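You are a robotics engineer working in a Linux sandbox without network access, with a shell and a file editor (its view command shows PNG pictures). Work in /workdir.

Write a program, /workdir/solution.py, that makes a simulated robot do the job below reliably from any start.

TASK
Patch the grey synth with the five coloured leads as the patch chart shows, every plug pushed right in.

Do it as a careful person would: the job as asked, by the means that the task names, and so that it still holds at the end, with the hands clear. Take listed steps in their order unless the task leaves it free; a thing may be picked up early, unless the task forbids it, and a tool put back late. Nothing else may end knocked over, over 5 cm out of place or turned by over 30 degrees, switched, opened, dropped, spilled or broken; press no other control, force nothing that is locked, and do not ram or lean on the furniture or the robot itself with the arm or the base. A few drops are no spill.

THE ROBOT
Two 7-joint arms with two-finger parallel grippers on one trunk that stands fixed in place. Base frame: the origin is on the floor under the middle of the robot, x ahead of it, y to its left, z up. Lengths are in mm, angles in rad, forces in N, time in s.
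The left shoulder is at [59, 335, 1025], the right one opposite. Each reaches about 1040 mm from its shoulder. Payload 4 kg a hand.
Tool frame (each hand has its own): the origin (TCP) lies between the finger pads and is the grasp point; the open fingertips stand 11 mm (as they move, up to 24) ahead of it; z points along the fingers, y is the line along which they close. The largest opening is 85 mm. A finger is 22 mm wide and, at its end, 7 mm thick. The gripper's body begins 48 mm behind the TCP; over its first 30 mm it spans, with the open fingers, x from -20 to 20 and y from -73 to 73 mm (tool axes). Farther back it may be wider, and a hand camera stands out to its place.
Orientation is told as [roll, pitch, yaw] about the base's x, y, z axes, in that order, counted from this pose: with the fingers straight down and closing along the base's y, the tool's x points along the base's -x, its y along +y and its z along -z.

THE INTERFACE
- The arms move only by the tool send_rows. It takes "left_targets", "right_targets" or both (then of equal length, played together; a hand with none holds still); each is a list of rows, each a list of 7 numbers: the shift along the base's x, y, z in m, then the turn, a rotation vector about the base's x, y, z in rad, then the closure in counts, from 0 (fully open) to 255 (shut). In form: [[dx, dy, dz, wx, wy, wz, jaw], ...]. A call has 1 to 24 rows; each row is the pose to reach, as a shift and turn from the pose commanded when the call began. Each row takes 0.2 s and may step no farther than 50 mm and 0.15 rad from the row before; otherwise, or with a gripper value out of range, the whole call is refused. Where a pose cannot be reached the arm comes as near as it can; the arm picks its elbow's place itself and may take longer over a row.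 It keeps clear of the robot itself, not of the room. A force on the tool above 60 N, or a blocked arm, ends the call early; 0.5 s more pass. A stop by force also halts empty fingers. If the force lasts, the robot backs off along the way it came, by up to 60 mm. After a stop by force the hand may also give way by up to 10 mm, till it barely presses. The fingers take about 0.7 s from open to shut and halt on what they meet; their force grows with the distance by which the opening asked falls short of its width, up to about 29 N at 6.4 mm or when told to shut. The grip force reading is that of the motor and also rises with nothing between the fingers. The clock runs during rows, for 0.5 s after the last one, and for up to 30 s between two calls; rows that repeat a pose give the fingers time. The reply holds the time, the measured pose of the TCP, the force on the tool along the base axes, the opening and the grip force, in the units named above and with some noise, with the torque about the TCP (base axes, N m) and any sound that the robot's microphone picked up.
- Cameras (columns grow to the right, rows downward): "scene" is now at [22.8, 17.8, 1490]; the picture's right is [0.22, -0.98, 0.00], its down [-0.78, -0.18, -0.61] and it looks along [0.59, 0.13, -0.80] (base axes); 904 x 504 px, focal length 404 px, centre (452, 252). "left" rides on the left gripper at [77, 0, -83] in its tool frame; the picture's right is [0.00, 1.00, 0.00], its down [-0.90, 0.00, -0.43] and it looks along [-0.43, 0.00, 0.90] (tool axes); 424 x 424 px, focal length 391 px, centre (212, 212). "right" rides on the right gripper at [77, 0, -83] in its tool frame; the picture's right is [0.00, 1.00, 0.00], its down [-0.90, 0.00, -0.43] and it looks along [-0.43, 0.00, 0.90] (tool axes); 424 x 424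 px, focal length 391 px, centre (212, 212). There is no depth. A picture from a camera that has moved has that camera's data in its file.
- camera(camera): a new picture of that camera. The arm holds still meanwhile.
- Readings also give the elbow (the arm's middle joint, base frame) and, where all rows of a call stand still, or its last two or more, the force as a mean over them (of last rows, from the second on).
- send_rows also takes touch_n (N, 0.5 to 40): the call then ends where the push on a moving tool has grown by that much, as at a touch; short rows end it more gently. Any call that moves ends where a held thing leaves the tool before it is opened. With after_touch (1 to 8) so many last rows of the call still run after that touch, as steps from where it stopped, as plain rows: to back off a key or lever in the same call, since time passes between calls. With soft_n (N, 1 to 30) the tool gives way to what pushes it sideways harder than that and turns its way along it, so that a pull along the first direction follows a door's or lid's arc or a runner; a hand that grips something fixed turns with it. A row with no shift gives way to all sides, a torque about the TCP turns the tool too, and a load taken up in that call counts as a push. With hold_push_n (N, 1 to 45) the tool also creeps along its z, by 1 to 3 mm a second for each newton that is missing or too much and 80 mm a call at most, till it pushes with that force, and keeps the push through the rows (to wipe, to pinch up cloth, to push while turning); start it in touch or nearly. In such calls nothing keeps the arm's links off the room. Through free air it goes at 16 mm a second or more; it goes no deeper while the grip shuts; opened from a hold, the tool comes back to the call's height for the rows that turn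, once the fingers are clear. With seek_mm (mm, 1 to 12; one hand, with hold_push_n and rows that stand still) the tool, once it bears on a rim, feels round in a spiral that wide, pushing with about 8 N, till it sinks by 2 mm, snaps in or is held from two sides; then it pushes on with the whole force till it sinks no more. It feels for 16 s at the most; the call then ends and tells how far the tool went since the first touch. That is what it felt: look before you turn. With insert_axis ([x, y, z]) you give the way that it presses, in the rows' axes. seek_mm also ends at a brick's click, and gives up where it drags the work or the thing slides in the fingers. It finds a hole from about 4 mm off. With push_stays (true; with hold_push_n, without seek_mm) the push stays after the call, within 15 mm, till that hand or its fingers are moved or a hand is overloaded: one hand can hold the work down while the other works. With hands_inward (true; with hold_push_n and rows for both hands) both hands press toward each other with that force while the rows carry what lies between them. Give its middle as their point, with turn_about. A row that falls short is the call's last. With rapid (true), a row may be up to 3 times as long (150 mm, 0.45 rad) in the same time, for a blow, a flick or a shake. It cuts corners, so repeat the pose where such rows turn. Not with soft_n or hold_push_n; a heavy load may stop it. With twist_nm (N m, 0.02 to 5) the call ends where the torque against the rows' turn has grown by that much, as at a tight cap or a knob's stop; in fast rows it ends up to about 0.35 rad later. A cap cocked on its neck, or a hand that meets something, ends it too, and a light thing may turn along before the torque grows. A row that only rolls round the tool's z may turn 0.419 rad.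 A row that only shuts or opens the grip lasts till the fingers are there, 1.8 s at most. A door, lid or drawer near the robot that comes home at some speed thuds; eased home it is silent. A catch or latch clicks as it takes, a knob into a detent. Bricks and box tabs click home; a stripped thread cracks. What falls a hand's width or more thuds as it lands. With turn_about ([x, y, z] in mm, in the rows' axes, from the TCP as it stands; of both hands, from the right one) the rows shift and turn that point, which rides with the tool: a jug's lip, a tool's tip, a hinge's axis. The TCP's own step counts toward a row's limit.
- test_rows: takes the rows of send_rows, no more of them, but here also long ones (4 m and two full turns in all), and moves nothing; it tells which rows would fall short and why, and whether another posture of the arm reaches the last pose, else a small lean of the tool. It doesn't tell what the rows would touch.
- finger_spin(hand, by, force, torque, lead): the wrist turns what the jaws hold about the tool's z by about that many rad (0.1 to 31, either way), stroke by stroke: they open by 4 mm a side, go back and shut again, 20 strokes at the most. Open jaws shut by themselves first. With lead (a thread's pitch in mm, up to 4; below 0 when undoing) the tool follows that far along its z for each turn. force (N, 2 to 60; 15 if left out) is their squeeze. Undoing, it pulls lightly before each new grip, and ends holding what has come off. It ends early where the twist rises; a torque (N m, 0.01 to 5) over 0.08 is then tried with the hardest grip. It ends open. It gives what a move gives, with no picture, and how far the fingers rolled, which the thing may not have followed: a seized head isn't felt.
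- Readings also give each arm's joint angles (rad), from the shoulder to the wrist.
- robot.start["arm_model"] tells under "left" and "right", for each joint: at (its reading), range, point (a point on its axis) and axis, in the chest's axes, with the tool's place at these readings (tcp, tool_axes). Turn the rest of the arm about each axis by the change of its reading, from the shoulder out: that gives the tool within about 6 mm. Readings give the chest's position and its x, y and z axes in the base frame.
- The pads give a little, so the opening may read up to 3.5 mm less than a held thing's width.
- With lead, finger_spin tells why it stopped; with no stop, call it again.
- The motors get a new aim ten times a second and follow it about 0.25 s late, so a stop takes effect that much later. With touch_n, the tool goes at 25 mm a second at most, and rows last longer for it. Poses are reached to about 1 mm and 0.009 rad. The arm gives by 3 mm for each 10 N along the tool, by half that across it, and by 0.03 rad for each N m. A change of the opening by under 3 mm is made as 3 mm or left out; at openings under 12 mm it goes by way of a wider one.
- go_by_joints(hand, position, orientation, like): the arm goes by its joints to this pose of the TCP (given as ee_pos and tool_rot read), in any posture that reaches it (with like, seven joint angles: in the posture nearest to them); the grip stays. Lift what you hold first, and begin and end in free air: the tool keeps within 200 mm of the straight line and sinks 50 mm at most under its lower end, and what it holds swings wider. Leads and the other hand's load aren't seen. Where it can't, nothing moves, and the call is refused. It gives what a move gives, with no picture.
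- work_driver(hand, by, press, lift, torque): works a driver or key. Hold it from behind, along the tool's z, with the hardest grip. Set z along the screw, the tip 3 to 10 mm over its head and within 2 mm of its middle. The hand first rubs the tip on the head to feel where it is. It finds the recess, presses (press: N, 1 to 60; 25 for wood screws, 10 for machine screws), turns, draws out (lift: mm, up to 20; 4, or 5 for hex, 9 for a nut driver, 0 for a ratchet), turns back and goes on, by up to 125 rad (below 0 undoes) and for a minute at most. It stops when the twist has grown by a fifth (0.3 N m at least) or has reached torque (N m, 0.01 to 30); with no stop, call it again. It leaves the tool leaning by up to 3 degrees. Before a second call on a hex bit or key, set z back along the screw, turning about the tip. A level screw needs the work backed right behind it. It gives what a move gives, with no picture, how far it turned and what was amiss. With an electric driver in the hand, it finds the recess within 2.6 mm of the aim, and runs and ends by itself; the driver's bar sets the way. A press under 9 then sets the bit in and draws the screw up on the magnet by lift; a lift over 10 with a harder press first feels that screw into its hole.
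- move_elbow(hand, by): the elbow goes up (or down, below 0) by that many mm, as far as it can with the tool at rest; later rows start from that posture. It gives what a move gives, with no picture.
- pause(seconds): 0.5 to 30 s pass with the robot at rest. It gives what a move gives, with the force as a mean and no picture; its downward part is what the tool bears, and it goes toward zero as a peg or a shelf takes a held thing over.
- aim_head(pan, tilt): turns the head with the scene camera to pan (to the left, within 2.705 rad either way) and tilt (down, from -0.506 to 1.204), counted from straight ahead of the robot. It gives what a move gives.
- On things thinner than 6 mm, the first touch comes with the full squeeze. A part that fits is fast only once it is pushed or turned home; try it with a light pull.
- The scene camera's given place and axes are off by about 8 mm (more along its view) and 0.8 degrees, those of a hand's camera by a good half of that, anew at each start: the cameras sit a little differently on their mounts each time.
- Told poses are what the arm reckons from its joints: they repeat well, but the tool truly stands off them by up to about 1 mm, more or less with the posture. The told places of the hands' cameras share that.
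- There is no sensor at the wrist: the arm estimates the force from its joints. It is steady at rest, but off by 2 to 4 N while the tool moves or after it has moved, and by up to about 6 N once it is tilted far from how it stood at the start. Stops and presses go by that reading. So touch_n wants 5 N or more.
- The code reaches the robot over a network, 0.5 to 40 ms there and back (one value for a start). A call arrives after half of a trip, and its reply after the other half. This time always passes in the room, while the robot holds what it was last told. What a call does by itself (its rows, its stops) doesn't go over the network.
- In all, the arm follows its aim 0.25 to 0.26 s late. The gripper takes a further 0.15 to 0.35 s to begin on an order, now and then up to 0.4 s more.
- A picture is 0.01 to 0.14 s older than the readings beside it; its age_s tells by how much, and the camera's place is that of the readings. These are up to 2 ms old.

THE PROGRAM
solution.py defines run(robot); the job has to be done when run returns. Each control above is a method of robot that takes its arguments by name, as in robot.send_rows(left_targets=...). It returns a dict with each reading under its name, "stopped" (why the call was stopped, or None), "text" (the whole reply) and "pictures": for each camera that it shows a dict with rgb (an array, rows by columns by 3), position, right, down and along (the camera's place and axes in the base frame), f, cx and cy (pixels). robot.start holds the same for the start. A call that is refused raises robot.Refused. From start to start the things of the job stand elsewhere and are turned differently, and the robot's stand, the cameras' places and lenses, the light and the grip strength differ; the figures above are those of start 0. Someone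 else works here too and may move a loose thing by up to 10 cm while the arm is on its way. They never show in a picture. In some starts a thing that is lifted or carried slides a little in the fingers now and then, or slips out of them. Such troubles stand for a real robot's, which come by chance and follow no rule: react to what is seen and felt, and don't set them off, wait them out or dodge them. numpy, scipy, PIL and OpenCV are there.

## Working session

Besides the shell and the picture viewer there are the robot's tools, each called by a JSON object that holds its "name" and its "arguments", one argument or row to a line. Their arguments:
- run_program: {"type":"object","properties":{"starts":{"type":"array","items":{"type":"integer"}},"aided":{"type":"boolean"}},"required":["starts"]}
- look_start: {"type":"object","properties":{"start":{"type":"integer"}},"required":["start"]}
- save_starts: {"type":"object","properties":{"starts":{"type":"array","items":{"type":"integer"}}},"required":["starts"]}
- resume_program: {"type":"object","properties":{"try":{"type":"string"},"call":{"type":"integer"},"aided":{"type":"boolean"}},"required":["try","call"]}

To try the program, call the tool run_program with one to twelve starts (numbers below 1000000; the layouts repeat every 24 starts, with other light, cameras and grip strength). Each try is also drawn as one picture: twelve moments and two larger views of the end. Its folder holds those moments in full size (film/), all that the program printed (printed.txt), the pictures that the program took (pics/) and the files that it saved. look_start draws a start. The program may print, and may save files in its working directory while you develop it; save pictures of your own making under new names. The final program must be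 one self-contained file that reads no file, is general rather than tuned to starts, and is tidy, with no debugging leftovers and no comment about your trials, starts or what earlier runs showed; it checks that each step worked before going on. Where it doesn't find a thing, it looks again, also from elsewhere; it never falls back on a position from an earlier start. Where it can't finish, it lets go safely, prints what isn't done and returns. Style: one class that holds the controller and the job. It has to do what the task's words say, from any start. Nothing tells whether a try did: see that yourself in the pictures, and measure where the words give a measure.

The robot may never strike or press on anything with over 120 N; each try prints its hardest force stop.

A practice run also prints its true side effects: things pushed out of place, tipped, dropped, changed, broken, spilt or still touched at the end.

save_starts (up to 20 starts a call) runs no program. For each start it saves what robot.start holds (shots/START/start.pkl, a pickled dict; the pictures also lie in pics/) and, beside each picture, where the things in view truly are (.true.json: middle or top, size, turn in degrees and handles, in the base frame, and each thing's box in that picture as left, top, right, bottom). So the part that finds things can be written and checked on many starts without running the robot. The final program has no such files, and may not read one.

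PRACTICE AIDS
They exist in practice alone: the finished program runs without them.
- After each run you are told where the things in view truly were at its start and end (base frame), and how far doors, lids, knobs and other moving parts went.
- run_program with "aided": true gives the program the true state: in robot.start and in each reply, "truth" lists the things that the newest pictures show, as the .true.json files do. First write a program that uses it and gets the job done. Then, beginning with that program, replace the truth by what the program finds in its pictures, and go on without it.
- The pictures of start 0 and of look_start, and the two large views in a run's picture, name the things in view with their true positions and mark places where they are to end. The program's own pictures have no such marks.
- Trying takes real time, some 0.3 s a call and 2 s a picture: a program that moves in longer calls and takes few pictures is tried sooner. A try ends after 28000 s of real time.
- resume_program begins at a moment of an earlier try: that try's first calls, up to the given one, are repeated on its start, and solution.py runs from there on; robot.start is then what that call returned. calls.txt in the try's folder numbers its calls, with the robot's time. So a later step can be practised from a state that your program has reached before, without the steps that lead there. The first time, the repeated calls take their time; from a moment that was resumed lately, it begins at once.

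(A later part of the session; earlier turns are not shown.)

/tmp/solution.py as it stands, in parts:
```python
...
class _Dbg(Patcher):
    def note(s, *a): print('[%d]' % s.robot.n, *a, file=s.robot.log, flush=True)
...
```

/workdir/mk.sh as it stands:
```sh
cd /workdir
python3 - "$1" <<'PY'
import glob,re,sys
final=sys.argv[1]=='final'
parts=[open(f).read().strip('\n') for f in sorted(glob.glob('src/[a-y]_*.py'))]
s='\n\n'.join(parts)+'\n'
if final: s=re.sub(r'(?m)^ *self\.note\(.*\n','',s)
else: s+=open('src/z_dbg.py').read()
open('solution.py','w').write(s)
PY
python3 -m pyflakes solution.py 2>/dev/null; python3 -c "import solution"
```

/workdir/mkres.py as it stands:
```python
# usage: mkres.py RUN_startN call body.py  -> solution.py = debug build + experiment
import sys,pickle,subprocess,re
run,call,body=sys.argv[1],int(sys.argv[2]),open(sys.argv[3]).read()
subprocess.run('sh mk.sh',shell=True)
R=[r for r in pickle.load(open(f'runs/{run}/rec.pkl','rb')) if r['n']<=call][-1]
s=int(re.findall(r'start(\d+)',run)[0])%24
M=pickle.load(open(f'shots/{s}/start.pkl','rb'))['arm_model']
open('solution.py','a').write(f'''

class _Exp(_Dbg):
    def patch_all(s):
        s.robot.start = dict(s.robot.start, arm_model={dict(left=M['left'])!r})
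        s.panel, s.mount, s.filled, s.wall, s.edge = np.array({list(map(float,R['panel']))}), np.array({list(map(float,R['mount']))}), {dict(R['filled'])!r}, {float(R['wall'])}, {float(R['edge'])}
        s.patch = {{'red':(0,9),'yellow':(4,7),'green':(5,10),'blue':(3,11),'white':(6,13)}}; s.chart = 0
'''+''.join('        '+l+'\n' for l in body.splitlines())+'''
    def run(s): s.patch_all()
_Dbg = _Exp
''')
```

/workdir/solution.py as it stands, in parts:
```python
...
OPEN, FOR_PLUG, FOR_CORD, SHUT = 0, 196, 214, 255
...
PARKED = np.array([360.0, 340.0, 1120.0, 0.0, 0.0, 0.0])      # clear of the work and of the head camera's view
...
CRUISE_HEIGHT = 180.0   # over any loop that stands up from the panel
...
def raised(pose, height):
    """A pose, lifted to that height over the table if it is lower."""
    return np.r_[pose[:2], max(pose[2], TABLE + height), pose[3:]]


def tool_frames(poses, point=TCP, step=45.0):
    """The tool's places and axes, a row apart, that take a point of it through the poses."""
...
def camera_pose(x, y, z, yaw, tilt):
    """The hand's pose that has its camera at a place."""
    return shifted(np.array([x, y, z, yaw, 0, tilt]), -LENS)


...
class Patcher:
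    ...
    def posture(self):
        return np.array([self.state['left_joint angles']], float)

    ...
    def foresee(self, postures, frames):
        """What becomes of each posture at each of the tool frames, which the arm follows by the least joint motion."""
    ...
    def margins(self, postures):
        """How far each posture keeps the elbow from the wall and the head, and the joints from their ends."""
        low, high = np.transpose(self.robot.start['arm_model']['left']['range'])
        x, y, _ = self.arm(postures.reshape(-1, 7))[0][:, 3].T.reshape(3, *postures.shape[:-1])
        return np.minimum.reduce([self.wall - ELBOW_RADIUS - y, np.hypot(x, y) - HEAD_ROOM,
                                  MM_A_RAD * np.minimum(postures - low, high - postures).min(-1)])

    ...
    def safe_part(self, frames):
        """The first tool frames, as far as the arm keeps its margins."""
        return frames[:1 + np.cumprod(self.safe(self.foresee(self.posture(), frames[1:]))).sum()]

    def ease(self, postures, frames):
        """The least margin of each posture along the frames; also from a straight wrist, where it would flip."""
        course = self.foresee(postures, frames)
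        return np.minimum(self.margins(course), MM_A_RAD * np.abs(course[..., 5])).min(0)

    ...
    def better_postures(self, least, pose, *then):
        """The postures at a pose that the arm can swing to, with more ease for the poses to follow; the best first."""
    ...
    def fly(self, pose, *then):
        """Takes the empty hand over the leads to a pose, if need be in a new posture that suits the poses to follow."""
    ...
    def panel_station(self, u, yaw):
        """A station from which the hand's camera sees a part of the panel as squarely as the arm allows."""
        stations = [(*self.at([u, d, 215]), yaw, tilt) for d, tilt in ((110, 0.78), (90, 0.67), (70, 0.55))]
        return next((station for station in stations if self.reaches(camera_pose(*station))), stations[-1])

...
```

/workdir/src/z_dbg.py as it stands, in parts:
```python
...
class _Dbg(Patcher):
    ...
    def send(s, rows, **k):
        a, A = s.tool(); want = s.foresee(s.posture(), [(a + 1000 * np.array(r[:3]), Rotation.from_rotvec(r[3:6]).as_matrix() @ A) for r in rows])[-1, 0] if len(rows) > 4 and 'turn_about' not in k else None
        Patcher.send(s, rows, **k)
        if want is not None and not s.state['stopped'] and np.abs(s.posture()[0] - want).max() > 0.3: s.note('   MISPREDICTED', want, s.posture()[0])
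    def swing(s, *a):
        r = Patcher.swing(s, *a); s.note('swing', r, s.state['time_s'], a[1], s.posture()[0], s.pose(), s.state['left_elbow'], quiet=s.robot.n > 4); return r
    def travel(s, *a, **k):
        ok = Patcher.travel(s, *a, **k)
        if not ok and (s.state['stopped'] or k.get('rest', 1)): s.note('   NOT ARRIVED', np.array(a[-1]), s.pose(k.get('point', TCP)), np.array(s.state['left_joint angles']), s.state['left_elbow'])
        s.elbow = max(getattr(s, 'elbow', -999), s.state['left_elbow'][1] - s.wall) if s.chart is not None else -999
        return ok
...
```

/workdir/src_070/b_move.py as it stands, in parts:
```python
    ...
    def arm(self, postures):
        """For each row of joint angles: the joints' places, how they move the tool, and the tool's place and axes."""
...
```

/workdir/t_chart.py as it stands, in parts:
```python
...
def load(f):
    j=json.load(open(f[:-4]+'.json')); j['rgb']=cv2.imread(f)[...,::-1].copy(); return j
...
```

```bash
cd /workdir; grep -n "elbow'" src/b_move.py; python3 - <<'E'
import pickle,numpy as np
np.set_printoptions(precision=2,suppress=True,linewidth=200)
D=pickle.load(open('runs/072_start816023/all.pkl','rb'))
A=D['all']
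print(A[-1]['wall'], np.array(D['model']['left']['range']).T)
for r in A:
    if r['n']>=455 and r['k']!='camera': print(r['n'],r['k'][:4],np.round(r['left_ee_pos']),np.array(r['left_tool_rot']),np.array(r['left_joint angles']),np.round(r['left_elbow']))
R=pickle.load(open('runs/072_start816023/rec.pkl','rb'))
for r in R[-4:]: print(r['n'],np.round(r['pic']['position']),r['panel'],r['wall'])
print(max(r['left_elbow'][1] for r in A))
E
ls runs/071_start816023/film; grep -rh "leant" runs/*/log.txt | cut -c1-260 | sort | uniq | head -20
```

```text
165:        self.note('   elbow', round(options[0][0]), '->', round(cheapest(options)[0]), n := len(cheapest(options)[1]), quiet=not n and options[0][0] < -30)
597.9605916402113 [[-3.05 -2.2  -3.05  0.03 -3.05 -2.04 -3.05]
 [ 3.05  2.2   3.05  2.53  3.05  2.04  3.05]]
456 send [539. 328. 855.] [-0.    0.35 -1.73] [ 0.87  0.89  1.13  1.73 -0.55  0.93 -1.05] [ 279.   82. 1285.]
458 send [539. 328. 856.] [-0.    0.35 -1.73] [ 0.87  0.89  1.13  1.73 -0.55  0.93 -1.05] [ 279.   82. 1285.]
459 send [544. 371. 776.] [ 0.    0.26 -1.73] [ 0.65  0.95  0.95  1.78 -0.72  0.75 -0.84] [ 341.  128. 1265.]
460 send [544. 370. 777.] [ 0.    0.26 -1.74] [ 0.65  0.95  0.94  1.79 -0.72  0.74 -0.84] [ 340.  128. 1266.]
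461 send [545. 371. 775.] [-0.    0.26 -1.74] [ 0.64  0.95  0.94  1.78 -0.72  0.76 -0.84] [ 342.  129. 1264.]
462 send [544. 371. 757.] [-0.    0.26 -1.74] [ 0.62  0.98  0.91  1.79 -0.74  0.72 -0.83] [ 350.  130. 1255.]
463 send [544. 371. 757.] [-0.    0.26 -1.74] [ 0.62  0.98  0.91  1.79 -0.74  0.72 -0.83] [ 350.  130. 1255.]
464 send [544. 371. 757.] [-0.    0.26 -1.74] [ 0.62  0.98  0.91  1.79 -0.74  0.72 -0.83] [ 350.  130. 1255.]
465 send [544. 371. 846.] [-0.    0.26 -1.74] [ 0.7   0.85  1.05  1.74 -0.61  0.9  -0.89] [ 310.  131. 1299.]
466 send [589. 206. 850.] [0.01 0.42 2.84] [ 0.28  0.56  0.12  1.92 -0.45  0.27  0.52] [ 277.  272. 1380.]
467 send [589. 206. 850.] [0.01 0.42 2.84] [ 0.28  0.56  0.12  1.92 -0.45  0.27  0.52] [ 277.  272. 1381.]
469 go_b [588. 206. 850.] [0.01 0.42 2.84] [ 0.33  0.56  0.19  1.92 -0.57  0.29  0.63] [ 275.  261. 1380.]
470 go_b [588. 206. 850.] [0.01 0.42 2.84] [ 0.39  0.57  0.27  1.93 -0.7   0.31  0.75] [ 273.  248. 1379.]
471 send [630. 193. 851.] [-0.    0.26  2.83] [ 0.53  0.72  0.5   1.6  -0.56  0.7   0.53] [ 303.  194. 1340.]
472 send [632. 192. 825.] [0.   0.26 2.83] [ 0.5   0.76  0.46  1.61 -0.6   0.64  0.56] [ 318.  195. 1329.]
473 send [640. 190. 824.] [0.   0.25 2.83] [ 0.5   0.78  0.47  1.57 -0.58  0.67  0.54] [ 323.  192. 1323.]
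474 send [640. 189. 824.] [0.   0.25 2.83] [ 0.5   0.78  0.47  1.57 -0.58  0.67  0.54] [ 324.  191. 1322.]
475 send [639. 190. 825.] [0.   0.27 2.83] [ 0.5   0.77  0.46  1.59 -0.59  0.65  0.55] [ 322.  194. 1325.]
476 send [648. 187. 823.] [0.   0.26 2.83] [ 0.5   0.79  0.46  1.54 -0.59  0.68  0.54] [ 328.  192. 1319.]
477 send [652. 186. 824.] [0.   0.26 2.83] [ 0.5   0.8   0.47  1.52 -0.58  0.69  0.53] [ 330.  191. 1316.]
478 send [652. 186. 824.] [0.   0.25 2.83] [ 0.5   0.81  0.48  1.52 -0.6   0.7   0.54] [ 330.  188. 1314.]
479 send [653. 185. 824.] [0.01 0.25 2.83] [ 0.5   0.81  0.48  1.51 -0.59  0.72  0.53] [ 332.  187. 1313.]
480 send [656. 184. 823.] [0.   0.25 2.83] [ 0.5   0.81  0.48  1.5  -0.58  0.71  0.52] [ 333.  187. 1312.]
481 send [657. 184. 823.] [0.   0.24 2.83] [ 0.5   0.82  0.48  1.49 -0.58  0.72  0.51] [ 334.  186. 1310.]
482 send [657. 184. 823.] [0.   0.25 2.83] [ 0.51  0.82  0.49  1.5  -0.59  0.71  0.53] [ 333.  186. 1311.]
483 send [657. 184. 823.] [0.   0.26 2.83] [ 0.51  0.81  0.48  1.5  -0.6   0.7   0.53] [ 332.  186. 1312.]
484 send [658. 183. 825.] [-0.    0.27  2.83] [ 0.51  0.81  0.49  1.51 -0.6   0.69  0.53] [ 330.  185. 1313.]
485 send [658. 183. 825.] [-0.    0.27  2.83] [ 0.51  0.81  0.49  1.51 -0.6   0.69  0.53] [ 330.  185. 1313.]
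486 send [648. 186. 910.] [0.   0.26 2.83] [ 0.55  0.68  0.55  1.46 -0.5   0.87  0.45] [ 291.  197. 1351.]
487 go_b [640. 416. 910.] [-0.    0.78  2.83] [-0.24  0.55  0.21  1.97  1.51 -0.57 -1.  ] [ 272.  388. 1384.]
488 send [640. 416. 832.] [-0.01  0.78  2.83] [-0.21  0.73  0.26  2.02  1.16 -0.67 -0.64] [ 335.  393. 1337.]
490 send [640. 415. 911.] [-0.01  0.78  2.83] [-0.23  0.55  0.22  1.98  1.49 -0.58 -0.99] [ 273.  385. 1384.]
491 send [606. 311. 831.] [0.01 0.78 2.84] [ 0.11  0.69  0.34  2.22  0.81 -0.69 -0.5 ] [ 328.  307. 1349.]
493 send [606. 311. 910.] [0.01 0.78 2.84] [ 0.02  0.46  0.21  2.17  1.1  -0.45 -0.78] [ 247.  332. 1402.]
494 go_b [569. 192. 910.] [0.01 0.78 2.83] [-0.18  0.48 -0.54  2.25 -0.48 -0.36  0.62] [ 246.  371. 1400.]
495 send [568. 192. 832.] [-0.    0.78  2.83] [-0.17  0.73 -0.56  2.3  -0.38 -0.64  0.6 ] [ 334.  384. 1339.]
497 send [546. 198. 910.] [-0.01  0.78  2.83] [-0.21  0.45 -0.56  2.32 -0.46 -0.39  0.59] [ 233.  373. 1406.]
498 go_b [ 360.  340. 1120.] [0.   0.   3.14] [-0.21 -0.03 -0.16  1.65 -0.01  1.52  0.05] [  46.  333. 1445.]
499 send [ 360.  340. 1120.] [0.   0.   3.14] [-0.21 -0.03 -0.16  1.65 -0.01  1.52  0.05] [  46.  333. 1445.]
468 [623. 196. 958.] [707.74 278.21  -0.31] 597.9605916402113
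489 [636. 416. 945.] [707.85 278.23  -0.31] 597.9605916402113
492 [603. 312. 944.] [707.85 278.23  -0.31] 597.9605916402113
496 [565. 192. 946.] [707.85 278.23  -0.31] 597.9605916402113
485.9
00_0s.png
01_39s.png
02_68s.png
03_116s.png
04_161s.png
05_230s.png
06_301s.png
07_424s.png
08_589s.png
09_764s.png
10_850s.png
11_962s.png
    full [ 0.3 -2.6 11.4] F[-20.0, 2.6, 3.8] w12.0 el[ 326.  127. 1280.] j[-0.1  0.6 -0.4]  ['the right forearm leant on something, up to 9 N', 'stops so far: 1, the hardest at 60 N']
    full [ 0.4 -0.9 16.1] F[-10.6, 3.2, 2.5] w11.5 el[ 326.  126. 1280.] j[-0.1  0.6 -0.5]  ['the right forearm leant on something, up to 10 N', 'heard: snap', 'stops so far: 1, the hardest at 60 N']
    full [ 0.5 -0.1 16. ] F[-9.2, 1.7, -0.5] w11.5 el[ 326.  128. 1281.] j[-0.1  0.6 -0.5]  ['the right forearm leant on something, up to 10 N', 'heard: snap', 'stops so far: 1, the hardest at 60 N']
    full [ 0.5 -0.9 16.1] F[-9.9, -0.2, 2.0] w11.5 el[ 326.  128. 1281.] j[-0.1  0.6 -0.5]  ['the right forearm leant on something, up to 10 N', 'heard: snap', 'stops so far: 1, the hardest at 60 N']
    full [ 0.5 -1.1 15.9] F[-9.5, 1.4, 1.3] w12.0 el[ 326.  127. 1280.] j[-0.1  0.6 -0.5]  ['the right forearm leant on something, up to 10 N', 'heard: snap', 'stops so far: 1, the hardest at 60 N']
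    out [  0.    1.5 -15.1] F[1.2, 0.5, -0.5] w12.0 el[ 304.  122. 1297.] j[-0.1  0.5 -0.5]  ['the right forearm leant on something, up to 14 N', 'heard: pop', 'stops so far: 1, the hardest at 60 N']
    out [  0.2  -1.2 -14.5] F[1.3, 0.6, -0.3] w11.5 el[ 305.  121. 1296.] j[-0.1  0.5 -0.5]  ['the right forearm leant on something, up to 11 N', 'stops so far: 1, the hardest at 60 N']
    out [  0.4   0.1 -15.3] F[0.2, 0.7, -0.7] w12.0 el[ 304.  121. 1297.] j[-0.1  0.5 -0.5]  ['the right forearm leant on something, up to 12 N', 'stops so far: 1, the hardest at 60 N']
    out [  0.4   3.4 -14.2] F[0.6, 1.1, 0.2] w12.0 el[ 304.  123. 1298.] j[-0.1  0.5 -0.5]  ['the right forearm leant on something, up to 7 N', 'stops so far: 1, the hardest at 60 N']
    out [  1.4   0.1 -15.3] F[0.2, 0.0, -0.9] w11.5 el[ 305.  121. 1296.] j[-0.1  0.5 -0.5]  ['the right forearm leant on something, up to 11 N', 'heard: pop', 'stops so far: 1, the hardest at 60 N']
    out [  2.4   0.4 -14.9] F[0.8, 0.3, -1.1] w11.5 el[ 305.  122. 1296.] j[-0.1  0.5 -0.5]  ['the right forearm leant on something, up to 11 N', 'stops so far: 1, the hardest at 60 N']
    out [ -0.3   2.8 -14.7] F[1.4, 0.7, -1.6] w12.0 el[ 304.  123. 1298.] j[-0.1  0.5 -0.5]  ['the right forearm leant on something, up to 13 N', 'heard: pop', 'stops so far: 1, the hardest at 60 N']
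    out [ -0.3  -2.4 -14.9] F[0.8, 1.0, -0.9] w11.5 el[ 306.  122. 1295.] j[-0.1  0.5 -0.5]  ['the right forearm leant on something, up to 11 N', 'stops so far: 1, the hardest at 60 N']
    out [ -1.2   0.4 -14.7] F[0.2, 0.6, -0.7] w11.5 el[ 305.  123. 1297.] j[-0.1  0.5 -0.5]  ['the right forearm leant on something, up to 11 N', 'heard: pop', 'stops so far: 1, the hardest at 60 N']
    pull [ 0.1  1.  13.6] F[9.6, -1.0, -6.1] w12.0 el[ 320.  126. 1285.] j[-0.1  0.5 -0.5]  ['the right forearm leant on something, up to 13 N', 'stops so far: 1, the hardest at 60 N']
    pull [ 0.2  1.1 14.7] F[10.8, -1.0, -8.1] w12.0 el[ 321.  127. 1285.] j[-0.1  0.5 -0.5]  ['the right forearm leant on something, up to 13 N', 'stops so far: 1, the hardest at 60 N']
    pull [ 0.2 -1.1  8.6] F[1.6, -1.2, -5.2] w12.0 el[ 320.  125. 1285.] j[-0.1  0.5 -0.5]  ['the right forearm leant on something, up to 12 N', 'stops so far: 1, the hardest at 60 N']
    pull [ 0.3 -0.1  9.1] F[2.0, -0.6, -1.9] w11.5 el[ 320.  127. 1286.] j[-0.1  0.5 -0.5]  ['the right forearm leant on something, up to 13 N', 'stops so far: 1, the hardest at 60 N']
    pull [ 0.3 -0.8  8.8] F[3.0, 2.5, -3.1] w11.5 el[ 319.  125. 1285.] j[-0.1  0.5 -0.5]  ['the right forearm leant on something, up to 12 N', 'stops so far: 1, the hardest at 60 N']
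    pull [ 0.9 -3.7  1.8] F[-8.3, 0.1, 1.2] w11.5 el[ 318.  125. 1286.] j[-0.1  0.5 -0.5]  ['the right forearm leant on something, up to 9 N', 'stops so far: 1, the hardest at 60 N']
```

```bash
cd /workdir; ls shots/23/start.pkl; cat > /tmp/body.py <<'E'
s.note('start', s.posture()[0], s.pose(), s.state['left_elbow'], s.state['text'].replace('\n', ' / '))
s.jaw = OPEN
for u in (-110, 0, 125):
    pose = camera_pose(*s.panel_station(u, s.panel[2])); over = raised(pose, CRUISE_HEIGHT)
    frames = tool_frames([s.pose(), over, pose])
    a = s.ease(s.posture(), frames)[0]
    s.note('as it is', a, 'better', len(s.better_postures(a, over, pose)), 'safe', len(s.safe_part(frames)), len(frames))
    s.note(s.foresee(s.posture(), frames)[:, 0], s.margins(s.foresee(s.posture(), frames))[:, 0])
    ok = s.fly(pose)
    s.note('flown', ok, s.state['time_s'], s.posture()[0], s.pose(), s.state['left_elbow'])
s.fly(PARKED)
E
python3 mkres.py 072_start816023 486 /tmp/body.py; python3 -c "import solution"; tail -22 solution.py | cut -c1-200
```

```text
shots/23/start.pkl
    _pk.dump(r.rec, open('rec.pkl', 'wb')); _pk.dump(dict(all=r.all, model=robot.start.get('arm_model')), open('all.pkl', 'wb'))


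class _Exp(_Dbg):
    def patch_all(s):
        s.robot.start = dict(s.robot.start, arm_model={'left': {'at': [0.58695, 0.36722, 1.26501, 1.42087, -0.34784, 1.60204, -2.4953], 'range': [[-3.05433, 3.05433], [-2.19911, 2.19911], [-3.05433, 3
        s.panel, s.mount, s.filled, s.wall, s.edge = np.array([707.7395728443203, 278.20721145863195, -0.3083356077317667]), np.array([-1.3727989104133225, -3.38877005233402, -4.097663783433057, -0.00
        s.patch = {'red':(0,9),'yellow':(4,7),'green':(5,10),'blue':(3,11),'white':(6,13)}; s.chart = 0
        s.note('start', s.posture()[0], s.pose(), s.state['left_elbow'], s.state['text'].replace('\n', ' / '))
        s.jaw = OPEN
        for u in (-110, 0, 125):
            pose = camera_pose(*s.panel_station(u, s.panel[2])); over = raised(pose, CRUISE_HEIGHT)
            frames = tool_frames([s.pose(), over, pose])
            a = s.ease(s.posture(), frames)[0]
            s.note('as it is', a, 'better', len(s.better_postures(a, over, pose)), 'safe', len(s.safe_part(frames)), len(frames))
            s.note(s.foresee(s.posture(), frames)[:, 0], s.margins(s.foresee(s.posture(), frames))[:, 0])
            ok = s.fly(pose)
            s.note('flown', ok, s.state['time_s'], s.posture()[0], s.pose(), s.state['left_elbow'])
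        s.fly(PARKED)

    def run(s): s.patch_all()
_Dbg = _Exp
```

{"name": "resume_program", "arguments": {
  "try": "071_start816023",
  "call": 439,
  "aided": false
}}

```text
start 816023: the program ran to its end; ended at 952 s after 8 calls; force stops 0; side effects: none; picture: runs/073_start816023/film.png
truly, at the start (base frame, mm): green patch lead middle [467.0, 465.0, 733.0]; green plug middle [558.0, 448.0, 736.0], turned -114.0 degrees; green plug middle [542.0, 409.0, 736.0], turned -114.0 degrees; red patch lead middle [487.0, 371.0, 733.0]; red plug middle [579.0, 354.0, 736.0], turned -114.0 degrees; red plug middle [562.0, 316.0, 736.0], turned -114.0 degrees; white patch lead middle [464.0, 246.0, 736.0]; white plug middle [549.0, 263.0, 737.0], turned 107.0 degrees; white plug middle [555.0, 244.0, 736.0], turned 83.0 degrees; yellow patch lead middle [491.0, 156.0, 733.0]; yellow plug middle [586.0, 149.0, 736.0], turned -102.0 degrees; yellow plug middle [572.0, 110.0, 736.0], turned -109.0 degrees; blue patch lead middle [454.0, 45.0, 733.0]; blue plug middle [546.0, 65.0, 736.0], turned -91.0 degrees; blue plug middle [545.0, 23.0, 736.0], turned -91.0 degrees; model head middle [511.0, -156.0, 740.0], turned -60.0 degrees
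truly, at the end (base frame, mm): green patch lead middle [599.0, 267.0, 765.0]; green plug middle [692.0, 273.0, 767.0], turned -108.0 degrees; green plug middle [675.0, 218.0, 802.0], turned -108.0 degrees; red patch lead middle [645.0, 385.0, 778.0]; red plug middle [704.0, 309.0, 767.0], turned -108.0 degrees; red plug middle [733.0, 399.0, 802.0], turned -106.0 degrees; white patch lead middle [579.0, 196.0, 768.0]; white plug middle [663.0, 182.0, 802.0], turned -108.0 degrees; white plug middle [657.0, 164.0, 767.0], turned 72.0 degrees; yellow patch lead middle [628.0, 348.0, 779.0]; yellow plug middle [686.0, 255.0, 802.0], turned -108.0 degrees; yellow plug middle [727.0, 381.0, 767.0], turned 72.0 degrees; blue patch lead middle [607.0, 292.0, 765.0]; blue plug middle [698.0, 291.0, 802.0], turned -108.0 degrees; model hip block middle [515.0, -260.0, 742.0], turned -78.0 degrees; black piano key middle [527.0, -596.0, 744.0], turned -93.0 degrees
filled 9 time 951.6 attempts 0
```

```bash
cd /workdir; cp final_070.py solution.py; cut -c1-900 runs/073_start816023/log.txt; cat runs/073_start816023/calls.txt | tail -12
```

```text
[0] start [ 0.6   0.7   0.64  1.45 -0.57  0.91  0.5 ] [647.8  186.3  910.5   -0.31   0.     0.26] [289.8, 182.1, 1344.8] time_s: 931.4 / left_ee_pos: [647.8, 186.3, 910.5] / left_tool_rot: [-0.004, 0.256, 2.829] / left_wrist_force: [0.1, -0.6, -0.1] / left_torque: [0.23, -0.07, 0.08] / left_grip_width: 19.5 / left_gripper_force: 0.1 / left_joint angles: [0.597, 0.698, 0.642, 1.452, -0.569, 0.906, 0.497] / left_elbow: [289.8, 182.1, 1344.8] / right_ee_pos: [380.4, -399.1, 1120.2] / right_tool_rot: [0.0, 0.0, 0.0] / right_wrist_force: [-0.3, -0.3, 0.6] / right_torque: [0.06, 0.0, -0.04] / right_grip_width: 85.2 / right_gripper_force: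 0.1 / right_joint angles: [-1.288, 0.585, -1.833, 1.562, 0.571, 1.723, 2.644] / right_elbow: [111.1, -552.0, 1379.0] / left joints allow a turn about the tool's z of: [3.665, -3.84] / chest position: [0.0, -0.0, 1024.9] / chest axes: [[1.0, 0.0, 0.0], [0.0, 1.
[0]    posture 66 -> 59
[0] as it is 65.85048123392852 better 0 safe 9 9
[0] [[ 0.6   0.7   0.64  1.45 -0.57  0.91  0.5 ]
 [ 0.52  0.63  0.6   1.59 -0.63  0.75  0.65]
 [ 0.4   0.57  0.52  1.71 -0.73  0.61  0.84]
 [ 0.22  0.53  0.38  1.81 -0.88  0.49  1.09]
 [-0.01  0.51  0.19  1.89 -1.09  0.4   1.42]
 [-0.27  0.52 -0.01  1.94 -1.36  0.36  1.81]
 [-0.48  0.55 -0.13  1.97 -1.6   0.4   2.17]
 [-0.49  0.64 -0.14  2.   -1.85  0.41  2.46]
 [-0.45  0.73 -0.09  2.01 -2.05  0.47  2.67]] [172.34 180.86 163.32 143.8  128.86 118.46  86.61  70.43  65.85]
[1] flown True 934.9 [-0.27  0.72  0.16  2.02 -1.98  0.62  2.53] [639.2  416.1  831.    -0.31  -0.     0.78] [327.1, 411.1, 1339.1]
[1]    posture 63 -> -999
[1] as it is 62.50799974332794 better 0 safe 7 7
[1] [[-0.27  0.72  0.16  2.02 -1.98  0.62  2.53]
 [-0.22  0.66  0.15  2.07 -2.02  0.58  2.52]
 [-0.17  0.59  0.14  2.11 -2.05  0.53  2.51]
 [-0.12  0.52  0.12  2.14 -2.07  0.48  2.48]
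 [-0.06  0.46  0.1   2.17 -2.1   0.41  2.44]
 [-0.01  0.56  0.18  2.2  -2.27  0.52  2.62]
 [ 0.03  0.67  0.23  2.22 -2.39  0.64  2.73]] [102.38  92.2   83.8   77.28  72.76  66.14  62.51]
[3] flown True 938.5 [ 0.09  0.68  0.31  2.22 -2.34  0.67  2.66] [606.5  310.9  832.    -0.31  -0.     0.78] [324.9, 312.0, 1350.9]
[3]    posture 41 -> -999
[3] as it is 40.931736728072465 better 0 safe 7 7
[3] [[ 0.09  0.68  0.31  2.22 -2.35  0.67  2.66]
 [ 0.17  0.61  0.31  2.25 -2.41  0.61  2.66]
 [ 0.27  0.54  0.31  2.27 -2.47  0.54  2.65]
 [ 0.37  0.48  0.31  2.28 -2.54  0.45  2.65]
 [ 0.48  0.42  0.32  2.27 -2.63  0.36  2.65]
 [ 0.51  0.54  0.37  2.31 -2.69  0.51  2.7 ]
 [ 0.52  0.67  0.39  2.33 -2.75  0.66  2.72]] [62.45 55.91 51.88 50.46 51.65 44.71 40.93]
[4]    posture 41 -> 30
[5] flown True 942.2 [ 0.64  0.7   0.56  2.33 -2.64  0.71  2.57] [568.4  191.3  831.5   -0.31   0.     0.78] [284.0, 170.1, 1343.2]
[6]    posture -38 -> -4
[8] end 951.6 real 11 elbow -187 9
436 926.8 s send_rows
437 928.9 s send_rows
438 929.8 s send_rows
439 931.4 s send_rows
440 934.9 s send_rows
441 936.4 s send_rows
442 938.5 s send_rows
443 940.1 s send_rows
444 942.2 s send_rows
445 943.8 s send_rows
446 950.1 s go_by_joints
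447 951.6 s send_rows
```

```bash
cd /workdir; python3 - <<'E'
import json,glob,numpy as np,pickle
from scipy.spatial.transform import Rotation
np.set_printoptions(precision=3,suppress=True,linewidth=200)
A=np.array([[0,1,0],[-.9,0,-.43],[-.43,0,.9]]).T; A/=np.linalg.norm(A,axis=0)
for run,names in (('071_start816023',('459','461','473','492','495','500')),('072_start816023',None)):
    fs=[f'runs/{run}/pics/{n}_left.json' for n in names] if names else sorted(glob.glob(f'runs/{run}/pics/*_left.json'))[-3:]
    for f in fs:
        j=json.load(open(f)); C=np.array([j['right'],j['down'],j['along']]).T; T=C@A.T
        p=np.array(j['position'])-T@[77,0,-83]
        y,r,t=Rotation.from_matrix(T*[1,-1,-1]).as_euler('ZXY'); print(f[-13:],p.round(1),np.array([y,r,-t]), j.get('age_s'))
print(j.keys())
D=pickle.load(open('runs/073_start816023/all.pkl','rb'))['all']
print(np.array(D[0]['kw']['left_targets']).round(3)); print(D[0]['text'])
E
sed -n 436,451p runs/071_start816023/calls.txt; grep -h "leant" runs/06[5-9]*/log.txt | cut -c1-250 | head
```

```text
459_left.json [654.3 485.8 989.9] [-0.001  0.004  0.521] 0.029
461_left.json [519.5 312.4 856.1] [1.342 0.003 0.354] 0.022
473_left.json [587.8 206.3 850. ] [-0.313 -0.     0.421] 0.028
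492_left.json [641.9 401.3 909.8] [-0.328  0.038  0.769] 0.043
495_left.json [606.7 310.4 832.3] [-0.311 -0.004  0.784] 0.04
500_left.json [568.1 191.  832.5] [-0.315  0.002  0.774] 0.046
542_left.json [639.8 415.1 832.2] [-0.31   0.004  0.783] 0.038
545_left.json [605.8 310.8 831. ] [-0.307 -0.004  0.779] 0.021
550_left.json [568.  191.3 832.3] [-0.312  0.003  0.776] 0.05
dict_keys(['position', 'right', 'down', 'along', 'f', 'cx', 'cy', 'age_s'])
[[-0.001  0.038 -0.    -0.027 -0.083  0.     0.   ]
 [-0.003  0.076 -0.    -0.055 -0.166  0.001  0.   ]
 [-0.004  0.114 -0.    -0.082 -0.249  0.001  0.   ]
 [-0.005  0.153 -0.    -0.109 -0.332  0.001  0.   ]
 [-0.007  0.191 -0.    -0.136 -0.415  0.002  0.   ]
 [-0.008  0.229 -0.    -0.163 -0.498  0.002  0.   ]
 [-0.008  0.229 -0.04  -0.163 -0.498  0.002  0.   ]
 [-0.008  0.229 -0.079 -0.163 -0.498  0.002  0.   ]
 [-0.008  0.229 -0.079 -0.163 -0.498  0.002  0.   ]
 [-0.008  0.229 -0.079 -0.163 -0.498  0.002  0.   ]
 [-0.008  0.229 -0.079 -0.163 -0.498  0.002  0.   ]]
time_s: 934.9
left_ee_pos: [639.2, 416.1, 831.0]
left_tool_rot: [0.003, 0.778, 2.836]
left_wrist_force: [0.5, -1.7, 1.7]
left_mean force: [0.38, -1.46, 1.5]
left_torque: [0.12, 0.24, 0.32]
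left_grip_width: 85.2
left_gripper_force: 0.0
left_joint angles: [-0.274, 0.724, 0.164, 2.019, -1.981, 0.616, 2.527]
left_elbow: [327.1, 411.1, 1339.1]
right_ee_pos: [380.4, -399.2, 1120.2]
right_tool_rot: [0.0, 0.0, 0.0]
right_wrist_force: [-0.2, -0.1, 0.2]
right_mean force: [-0.2, -0.1, 0.24]
right_torque: [0.1, 0.03, 0.07]
right_grip_width: 85.2
right_gripper_force: 0.1
right_joint angles: [-1.288, 0.586, -1.833, 1.562, 0.571, 1.723, 2.644]
right_elbow: [111.1, -552.0, 1379.0]
left joints allow a turn about the tool's z of: [0.698, -6.283]
chest position: [0.0, -0.0, 1024.9]
chest axes: [[1.0, 0.0, 0.0], [0.0, 1.0, 0.0], [0.0, 0.0, 1.0]]
head pan, tilt: [0.251, 0.85]
436 927.8 s send_rows
437 929.1 s send_rows
438 930.0 s send_rows
439 931.6 s send_rows
440 934.1 s send_rows
441 934.1 s camera
442 942.4 s go_by_joints
443 944.1 s send_rows
444 944.1 s camera
445 945.7 s send_rows
446 950.5 s go_by_joints
447 952.2 s send_rows
448 952.2 s camera
449 954.4 s send_rows
450 960.6 s go_by_joints
451 962.1 s send_rows
the left upper arm leant on something, up to 21 N
```

```bash
cd /workdir; paste <(cut -d' ' -f1,2,4 runs/071_start816023/calls.txt) <(cut -d' ' -f2 runs/073_start816023/calls.txt) | awk '{d=$2-$4; if ((d-p)^2>0.02) print $0, d; p=d}' | head -40; grep -n "TEXT\|leant" runs/06[5-9]*/log.txt runs/06[5-9]*/printed.txt | cut -c1-600 | head -5; sed -n 1,200p t_carry.py | head -90
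```

```text
18 51.4 go_by_joints	50.8 0.6
62 154.8 send_rows	153.4 1.4
74 173.0 send_rows	171.8 1.2
77 178.3 send_rows	177.3 1
95 216.6 send_rows	216.4 0.2
107 233.4 send_rows	233.0 0.4
156 360.7 send_rows	360.5 0.2
185 407.6 send_rows	407.7 -0.1
206 477.0 send_rows	477.3 -0.3
222 500.0 send_rows	500.5 -0.5
228 513.8 send_rows	514.5 -0.7
240 537.9 send_rows	538.2 -0.3
251 554.6 send_rows	554.6 0
257 563.7 send_rows	563.5 0.2
318 688.1 send_rows	687.7 0.4
323 700.2 send_rows	700.0 0.2
336 725.8 send_rows	726.0 -0.2
348 743.0 send_rows	743.3 -0.3
354 751.9 send_rows	752.1 -0.2
359 763.1 send_rows	762.8 0.3
371 781.9 send_rows	781.9 0
376 789.3 send_rows	789.1 0.2
400 863.1 send_rows	862.2 0.9
412 881.5 send_rows	880.8 0.7
420 901.4 send_rows	900.4 1
437 929.1 send_rows	928.9 0.2
440 934.1 send_rows	934.9 -0.8
441 934.1 camera	936.4 -2.3
442 942.4 go_by_joints	938.5 3.9
444 944.1 camera	942.2 1.9
446 950.5 go_by_joints	950.1 0.4
447 952.2 send_rows	951.6 0.6
448 952.2 camera	 952.2
449 954.4 send_rows	 954.4
450 960.6 go_by_joints	 960.6
451 962.1 send_rows	 962.1
runs/068_start792006/log.txt:21:the left upper arm leant on something, up to 21 N
# offline rehearsal of carries with a finely stepped, barely damped controller
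import sys,pickle,io,re,glob,time,importlib,contextlib,numpy as np
from multiprocessing import Pool
S=importlib.import_module(sys.argv[1]); globals().update({k:v for k,v in vars(S).items() if not k.startswith('__')})
START=pickle.load(open('shots/0/start.pkl','rb'))
LOW,HIGH=np.transpose(START['arm_model']['left']['range'])
class Mock:
    class Refused(Exception): pass
    start=START
    def __init__(s): s.gbj=0; s.wall=999; s.j6=9; s.n=0; s.width=12; s.lowest=9999
    def set(s,q):
        p=s.p; j,_,tcp,tool=p.arm(q); st=dict(p.state); s.n+=1
        st.update({'left_joint angles':q[0].tolist(),'left_ee_pos':tcp[0],'left_tool_rot':Rotation.from_matrix(tool[0]*[-1,1,-1]).as_euler('xyz'),'stopped':None,'text':'','left_grip_width':s.width,'left_wrist_force':[0,0,0]}); return st
    def follow(s,q,place,axes):
        p=s.p; j,E,tcp,tool=p.arm(q); E=E[0]
        miss=np.r_[(place-tcp[0])/1000,Rotation.from_matrix(axes@tool[0].T).as_rotvec()]
        for _ in range(2):
            dq=E@np.linalg.solve(E.T@E+1e-5*np.eye(6),miss); out=(q[0]+dq<LOW)|(q[0]+dq>HIGH)
            if not out.any(): break
            E=E*~out[:,None]
        dq*=min(1,.3/max(np.abs(dq).max(),1e-9))
        s.wall=min(s.wall,p.wall-75-j[0,3,1])
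        if abs(q[0,5])<s.j6: s.j6=abs(q[0,5]); s.where=(round(tcp[0,0]),round(tcp[0,2]-TABLE),round(float(np.arccos(-tool[0,2,2])),2),q[0,4].round(1).item())
        return np.clip(q+dq,LOW,HIGH)
    def send_rows(s,left_targets,**k):
        p=s.p; a,A=p.tool(); q=p.posture(); last=np.zeros(6)
        for r in left_targets:
            r=np.array(r[:6]); n=2+int(np.linalg.norm(r[:3]-last[:3])/.012)
            for f in np.linspace(last,r,n+1)[1:]: q=s.follow(q,a+1000*f[:3],Rotation.from_rotvec(f[3:]).as_matrix()@A)
            last=r
        for _ in range(4): q=s.follow(q,a+1000*last[:3],Rotation.from_rotvec(last[3:]).as_matrix()@A)
        return s.set(q)
    def go_by_joints(s,hand,position,orientation,like):
        s.gbj+=1; p=s.p; q=p.foresee(np.array([like]),[(np.array(position),Rotation.from_euler('xyz',orientation).as_matrix()*[-1,1,-1])]*4)[-1]
        j,_,tcp,_=p.arm(np.linspace(p.posture()[0],q[0],8)); s.wall=min(s.wall,(p.wall-75-j[:,3,1]).min()); s.lowest=min(s.lowest,tcp[:,2].min())
        return s.set(q)
def make(panel,wall,edge,filled={}):
    r=Mock(); p=Patcher(r); r.p=p; p.note=lambda *a,**k:None
    p.panel=np.array(panel); p.wall=wall; p.edge=edge; p.filled=dict(filled)
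    p.patch={'red':(0,9),'yellow':(4,7),'green':(5,10),'blue':(3,11),'white':(6,13)}
    z=np.zeros((900,620),np.float32); p.map=SimpleNamespace(corner=np.round(p.panel[:2])-[400,450],layers={'foreign':z},slant=z+1)
    p.state=r.go_by_joints('left',HOME[:3],Rotation.from_matrix(hand_axes(*HOME[3:])*[-1,1,-1]).as_euler('xyz'),HOME_POSTURE)
    p.look=lambda *a:None; p.draw_map=lambda *a,**k:None; r.wall=999
    return p
LAY={}
for f in sorted(glob.glob('runs/05[78]_*/log.txt')):
    m=re.search(r'panel \[([-\d. ]+)\].*wall (\d+) edge (\d+)',open(f).read())
    if m: LAY[int(re.findall(r'start(\d+)',f)[0])%24]=(np.array(m[1].split(),float),int(m[2]),int(m[3]))
def case(seed):
    g=np.random.default_rng(seed); lay=sorted(LAY)[seed%len(LAY)]; panel,wall,edge=LAY[lay]
    order=list(g.permutation(COLOURS)); k=g.integers(5); colour=order[k]
    p=make(panel,wall,edge); p.filled={j:c for c in order[:k] for j in p.patch[c]}
    one,two=g.permutation(p.patch[colour]).tolist(); L=sorted(p.landings(colour,one),key=lambda l:l[1]+.25*g.random())
    if not L: return None
    if seed%3==2:
        p.filled[one]=colour; jack,landing=two,None; pose=L[0][0]+g.normal(0,[10,10,.2])
    else:
        jack,landing=one,L[0][2]; pose=p.on_table(g.uniform(-260,260),g.uniform(50,190),g.normal(0,.45))
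    grips=p.grips_at(jack,p.filled); grasp=p.grasp_for(pose,grips)
    if grasp is None or pose[0]<edge+55: return None
    return rehearse(p,colour,pose,jack,landing,grasp,g,dict(seed=seed,lay=lay))
def rehearse(p,colour,pose,jack,landing,grasp,g,res):
    r=p.robot; x=p.at([g.choice([-190,190]),90,370]); x[1]=np.clip(x[1],-150,p.wall-110); p.look_from((*x,0,.52))
    hold=held(pose,grasp); way=p.way_to(jack,shifted(grasp,hold.tip),landing)
    p.look_closely(grasp,way+p.pushing(jack,hold.tilt),hold.tip); r.j6=9; r.gbj=0; r.lowest=9999
    over=grasp+np.r_[20*UP,0,0,0]
    if not p.travel(np.r_[over[:2],p.pose()[2],over[3:]],over,grasp,step=20): return dict(res,end='nograsp',wall=r.wall,j6=r.j6,gbj=r.gbj,h=0)
    def insert(hold,jack):
        res['j6carry']=r.j6
        over=p.jack_pose(jack,hold.tilt,-14,0,CARRY_HEIGHT+5-JACKS[jack,2])
        p.shift_elbow(tool_frames([p.pose(hold.tip),over,*p.pushing(jack,hold.tilt)],hold.tip))
        ok=p.carry(over,p.jack_pose(jack,hold.tilt,-12,0,0),point=hold.tip) and p.travel(p.jack_pose(jack,hold.tilt,14,0,0),point=hold.tip,step=5)
        if ok and not FORCE: return True
        res['at']='jack'; p.travel(p.jack_pose(jack,hold.tilt,-14,0,0),over,p.in_front(jack),point=hold.tip,step=12); return False
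    p.insert=insert; p.jaw=SHUT
    with contextlib.redirect_stdout(io.StringIO()): p.deliver(colour,hold,jack,landing,p.pose(hold.tip))
    h=p.pose(hold.tip)[2]-TABLE-6; done=jack in p.filled; j6=r.j6; gbj=r.gbj; res['where']=r.where; res['j5']=round(float(p.posture()[0,4]),1)
    p.let_go(); left=p.pose()[2]>TABLE+170
    return dict(res,end='in' if done else 'back' if h<12 else 'DROP',h=round(h),wall=round(r.wall),j6=round(j6,2),gbj=gbj,lowest=round(r.lowest-TABLE),left=bool(left),pose=pose.round(2).tolist(),jack=jack,first=bool(landing))
FORCE='force' in sys.argv
if __name__=='__main__':
    t=time.time(); R=[r for r in Pool(2).map(case,range(int(sys.argv[2]),int(sys.argv[3])),chunksize=4) if r]
    import collections; print(len(R),collections.Counter(r['end'] for r in R),'j6<.05/.1/.15/.2',[sum(r['j6']<x for r in R) for x in (.05,.1,.15,.2)],'wall<0/-10',[sum(r['wall']<x for r in R) for x in (0,-10)],'gbj',sum(r['gbj'] for r in R),round(time.time()-t),'s')
    for r in [r for r in R if r['end']!=('back' if FORCE else 'in') or r['wall']<-10 or not r.get('left')][:25]: print({k:(float(v) if isinstance(v,np.floating) else v) for k,v in r.items()})
    if 'v' in sys.argv:
        for r in [r for r in R if r['j6']<.08][:40]: print(r['seed'],r['lay'],r['first'],r['jack'],r['j6'],r['where'],r['j5'],r['gbj'])
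    print('lowest swing',sorted(r.get('lowest',999) for r in R)[:12])
```

```bash
cd /workdir; cat > /tmp/body.py <<'E'
q0, p0 = s.posture(), s.pose()
s.jaw = OPEN
pose = camera_pose(*s.panel_station(-110, s.panel[2])); over = raised(pose, CRUISE_HEIGHT)
idle = np.linalg.svd(s.arm(q0)[1][0])[0][:, -1]; idle *= np.sign(idle[0])
for k, swiv in enumerate((0, 0, 0.15, -0.15, -0.3, 0.3)):
    if k:
        q = s.foresee(q0 + swiv * idle, tool_frames([p0] * 3))[-1, 0]
        s.swing(p0, q)
    frames = tool_frames([s.pose(), over, pose]); c = s.foresee(s.posture(), frames)[:, 0]
    s.note('from', swiv, s.posture()[0], s.state['left_elbow'], 'ease', s.ease(s.posture(), frames)[0].round(), 'over as foreseen', c[6], s.arm(c[6:7])[0][0, 3].round())
    t = s.state['time_s']; (place, axes), *following = frames[:7] if k != 1 else frames
    s.send([np.r_[(p - place) / 1000, Rotation.from_matrix(a @ axes.T).as_rotvec()] for p, a in following])
    s.note('  to', round(s.state['time_s'] - t, 1), s.posture()[0], s.pose(), s.state['left_elbow'], s.state['stopped'])
    if k == 1: s.travel(over)
E
python3 mkres.py 072_start816023 486 /tmp/body.py; python3 -c "import solution"
```

```text
(no output)
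```

{"name": "resume_program", "arguments": {
  "try": "071_start816023",
  "call": 439,
  "aided": false
}}

```text
start 816023: the program ran to its end; ended at 973 s after 12 calls; force stops 0; side effects: none; picture: runs/074_start816023/film.png
truly, at the start (base frame, mm): green patch lead middle [467.0, 465.0, 733.0]; green plug middle [558.0, 448.0, 736.0], turned -114.0 degrees; green plug middle [542.0, 409.0, 736.0], turned -114.0 degrees; red patch lead middle [487.0, 371.0, 733.0]; red plug middle [579.0, 354.0, 736.0], turned -114.0 degrees; red plug middle [562.0, 316.0, 736.0], turned -114.0 degrees; white patch lead middle [464.0, 246.0, 736.0]; white plug middle [549.0, 263.0, 737.0], turned 107.0 degrees; white plug middle [555.0, 244.0, 736.0], turned 83.0 degrees; yellow patch lead middle [491.0, 156.0, 733.0]; yellow plug middle [586.0, 149.0, 736.0], turned -102.0 degrees; yellow plug middle [572.0, 110.0, 736.0], turned -109.0 degrees; blue patch lead middle [454.0, 45.0, 733.0]; blue plug middle [546.0, 65.0, 736.0], turned -91.0 degrees; blue plug middle [545.0, 23.0, 736.0], turned -91.0 degrees; model head middle [511.0, -156.0, 740.0], turned -60.0 degrees
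truly, at the end (base frame, mm): green patch lead middle [599.0, 267.0, 765.0]; green plug middle [675.0, 218.0, 802.0], turned -108.0 degrees; red patch lead middle [645.0, 385.0, 778.0]; red plug middle [733.0, 399.0, 802.0], turned -106.0 degrees; white patch lead middle [579.0, 196.0, 768.0]; white plug middle [663.0, 182.0, 802.0], turned -108.0 degrees; white plug middle [657.0, 164.0, 767.0], turned 72.0 degrees; yellow patch lead middle [628.0, 348.0, 779.0]; yellow plug middle [686.0, 255.0, 802.0], turned -108.0 degrees; yellow plug middle [727.0, 381.0, 767.0], turned 72.0 degrees; blue patch lead middle [607.0, 292.0, 765.0]; blue plug middle [698.0, 291.0, 802.0], turned -108.0 degrees; blue plug middle [681.0, 236.0, 767.0], turned -108.0 degrees; patch synth middle [754.0, 263.0, 780.0], turned -108.0 degrees; patch chart middle [979.0, 184.0, 863.0], turned -89.0 degrees; model hip block middle [515.0, -260.0, 742.0], turned -78.0 degrees
The arm has touched something.
The arm has touched something.
The arm has touched something.
The arm has touched something.
The arm has touched something.
The arm has touched something.
The arm has touched something.
filled 9 time 972.7 attempts 0
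```

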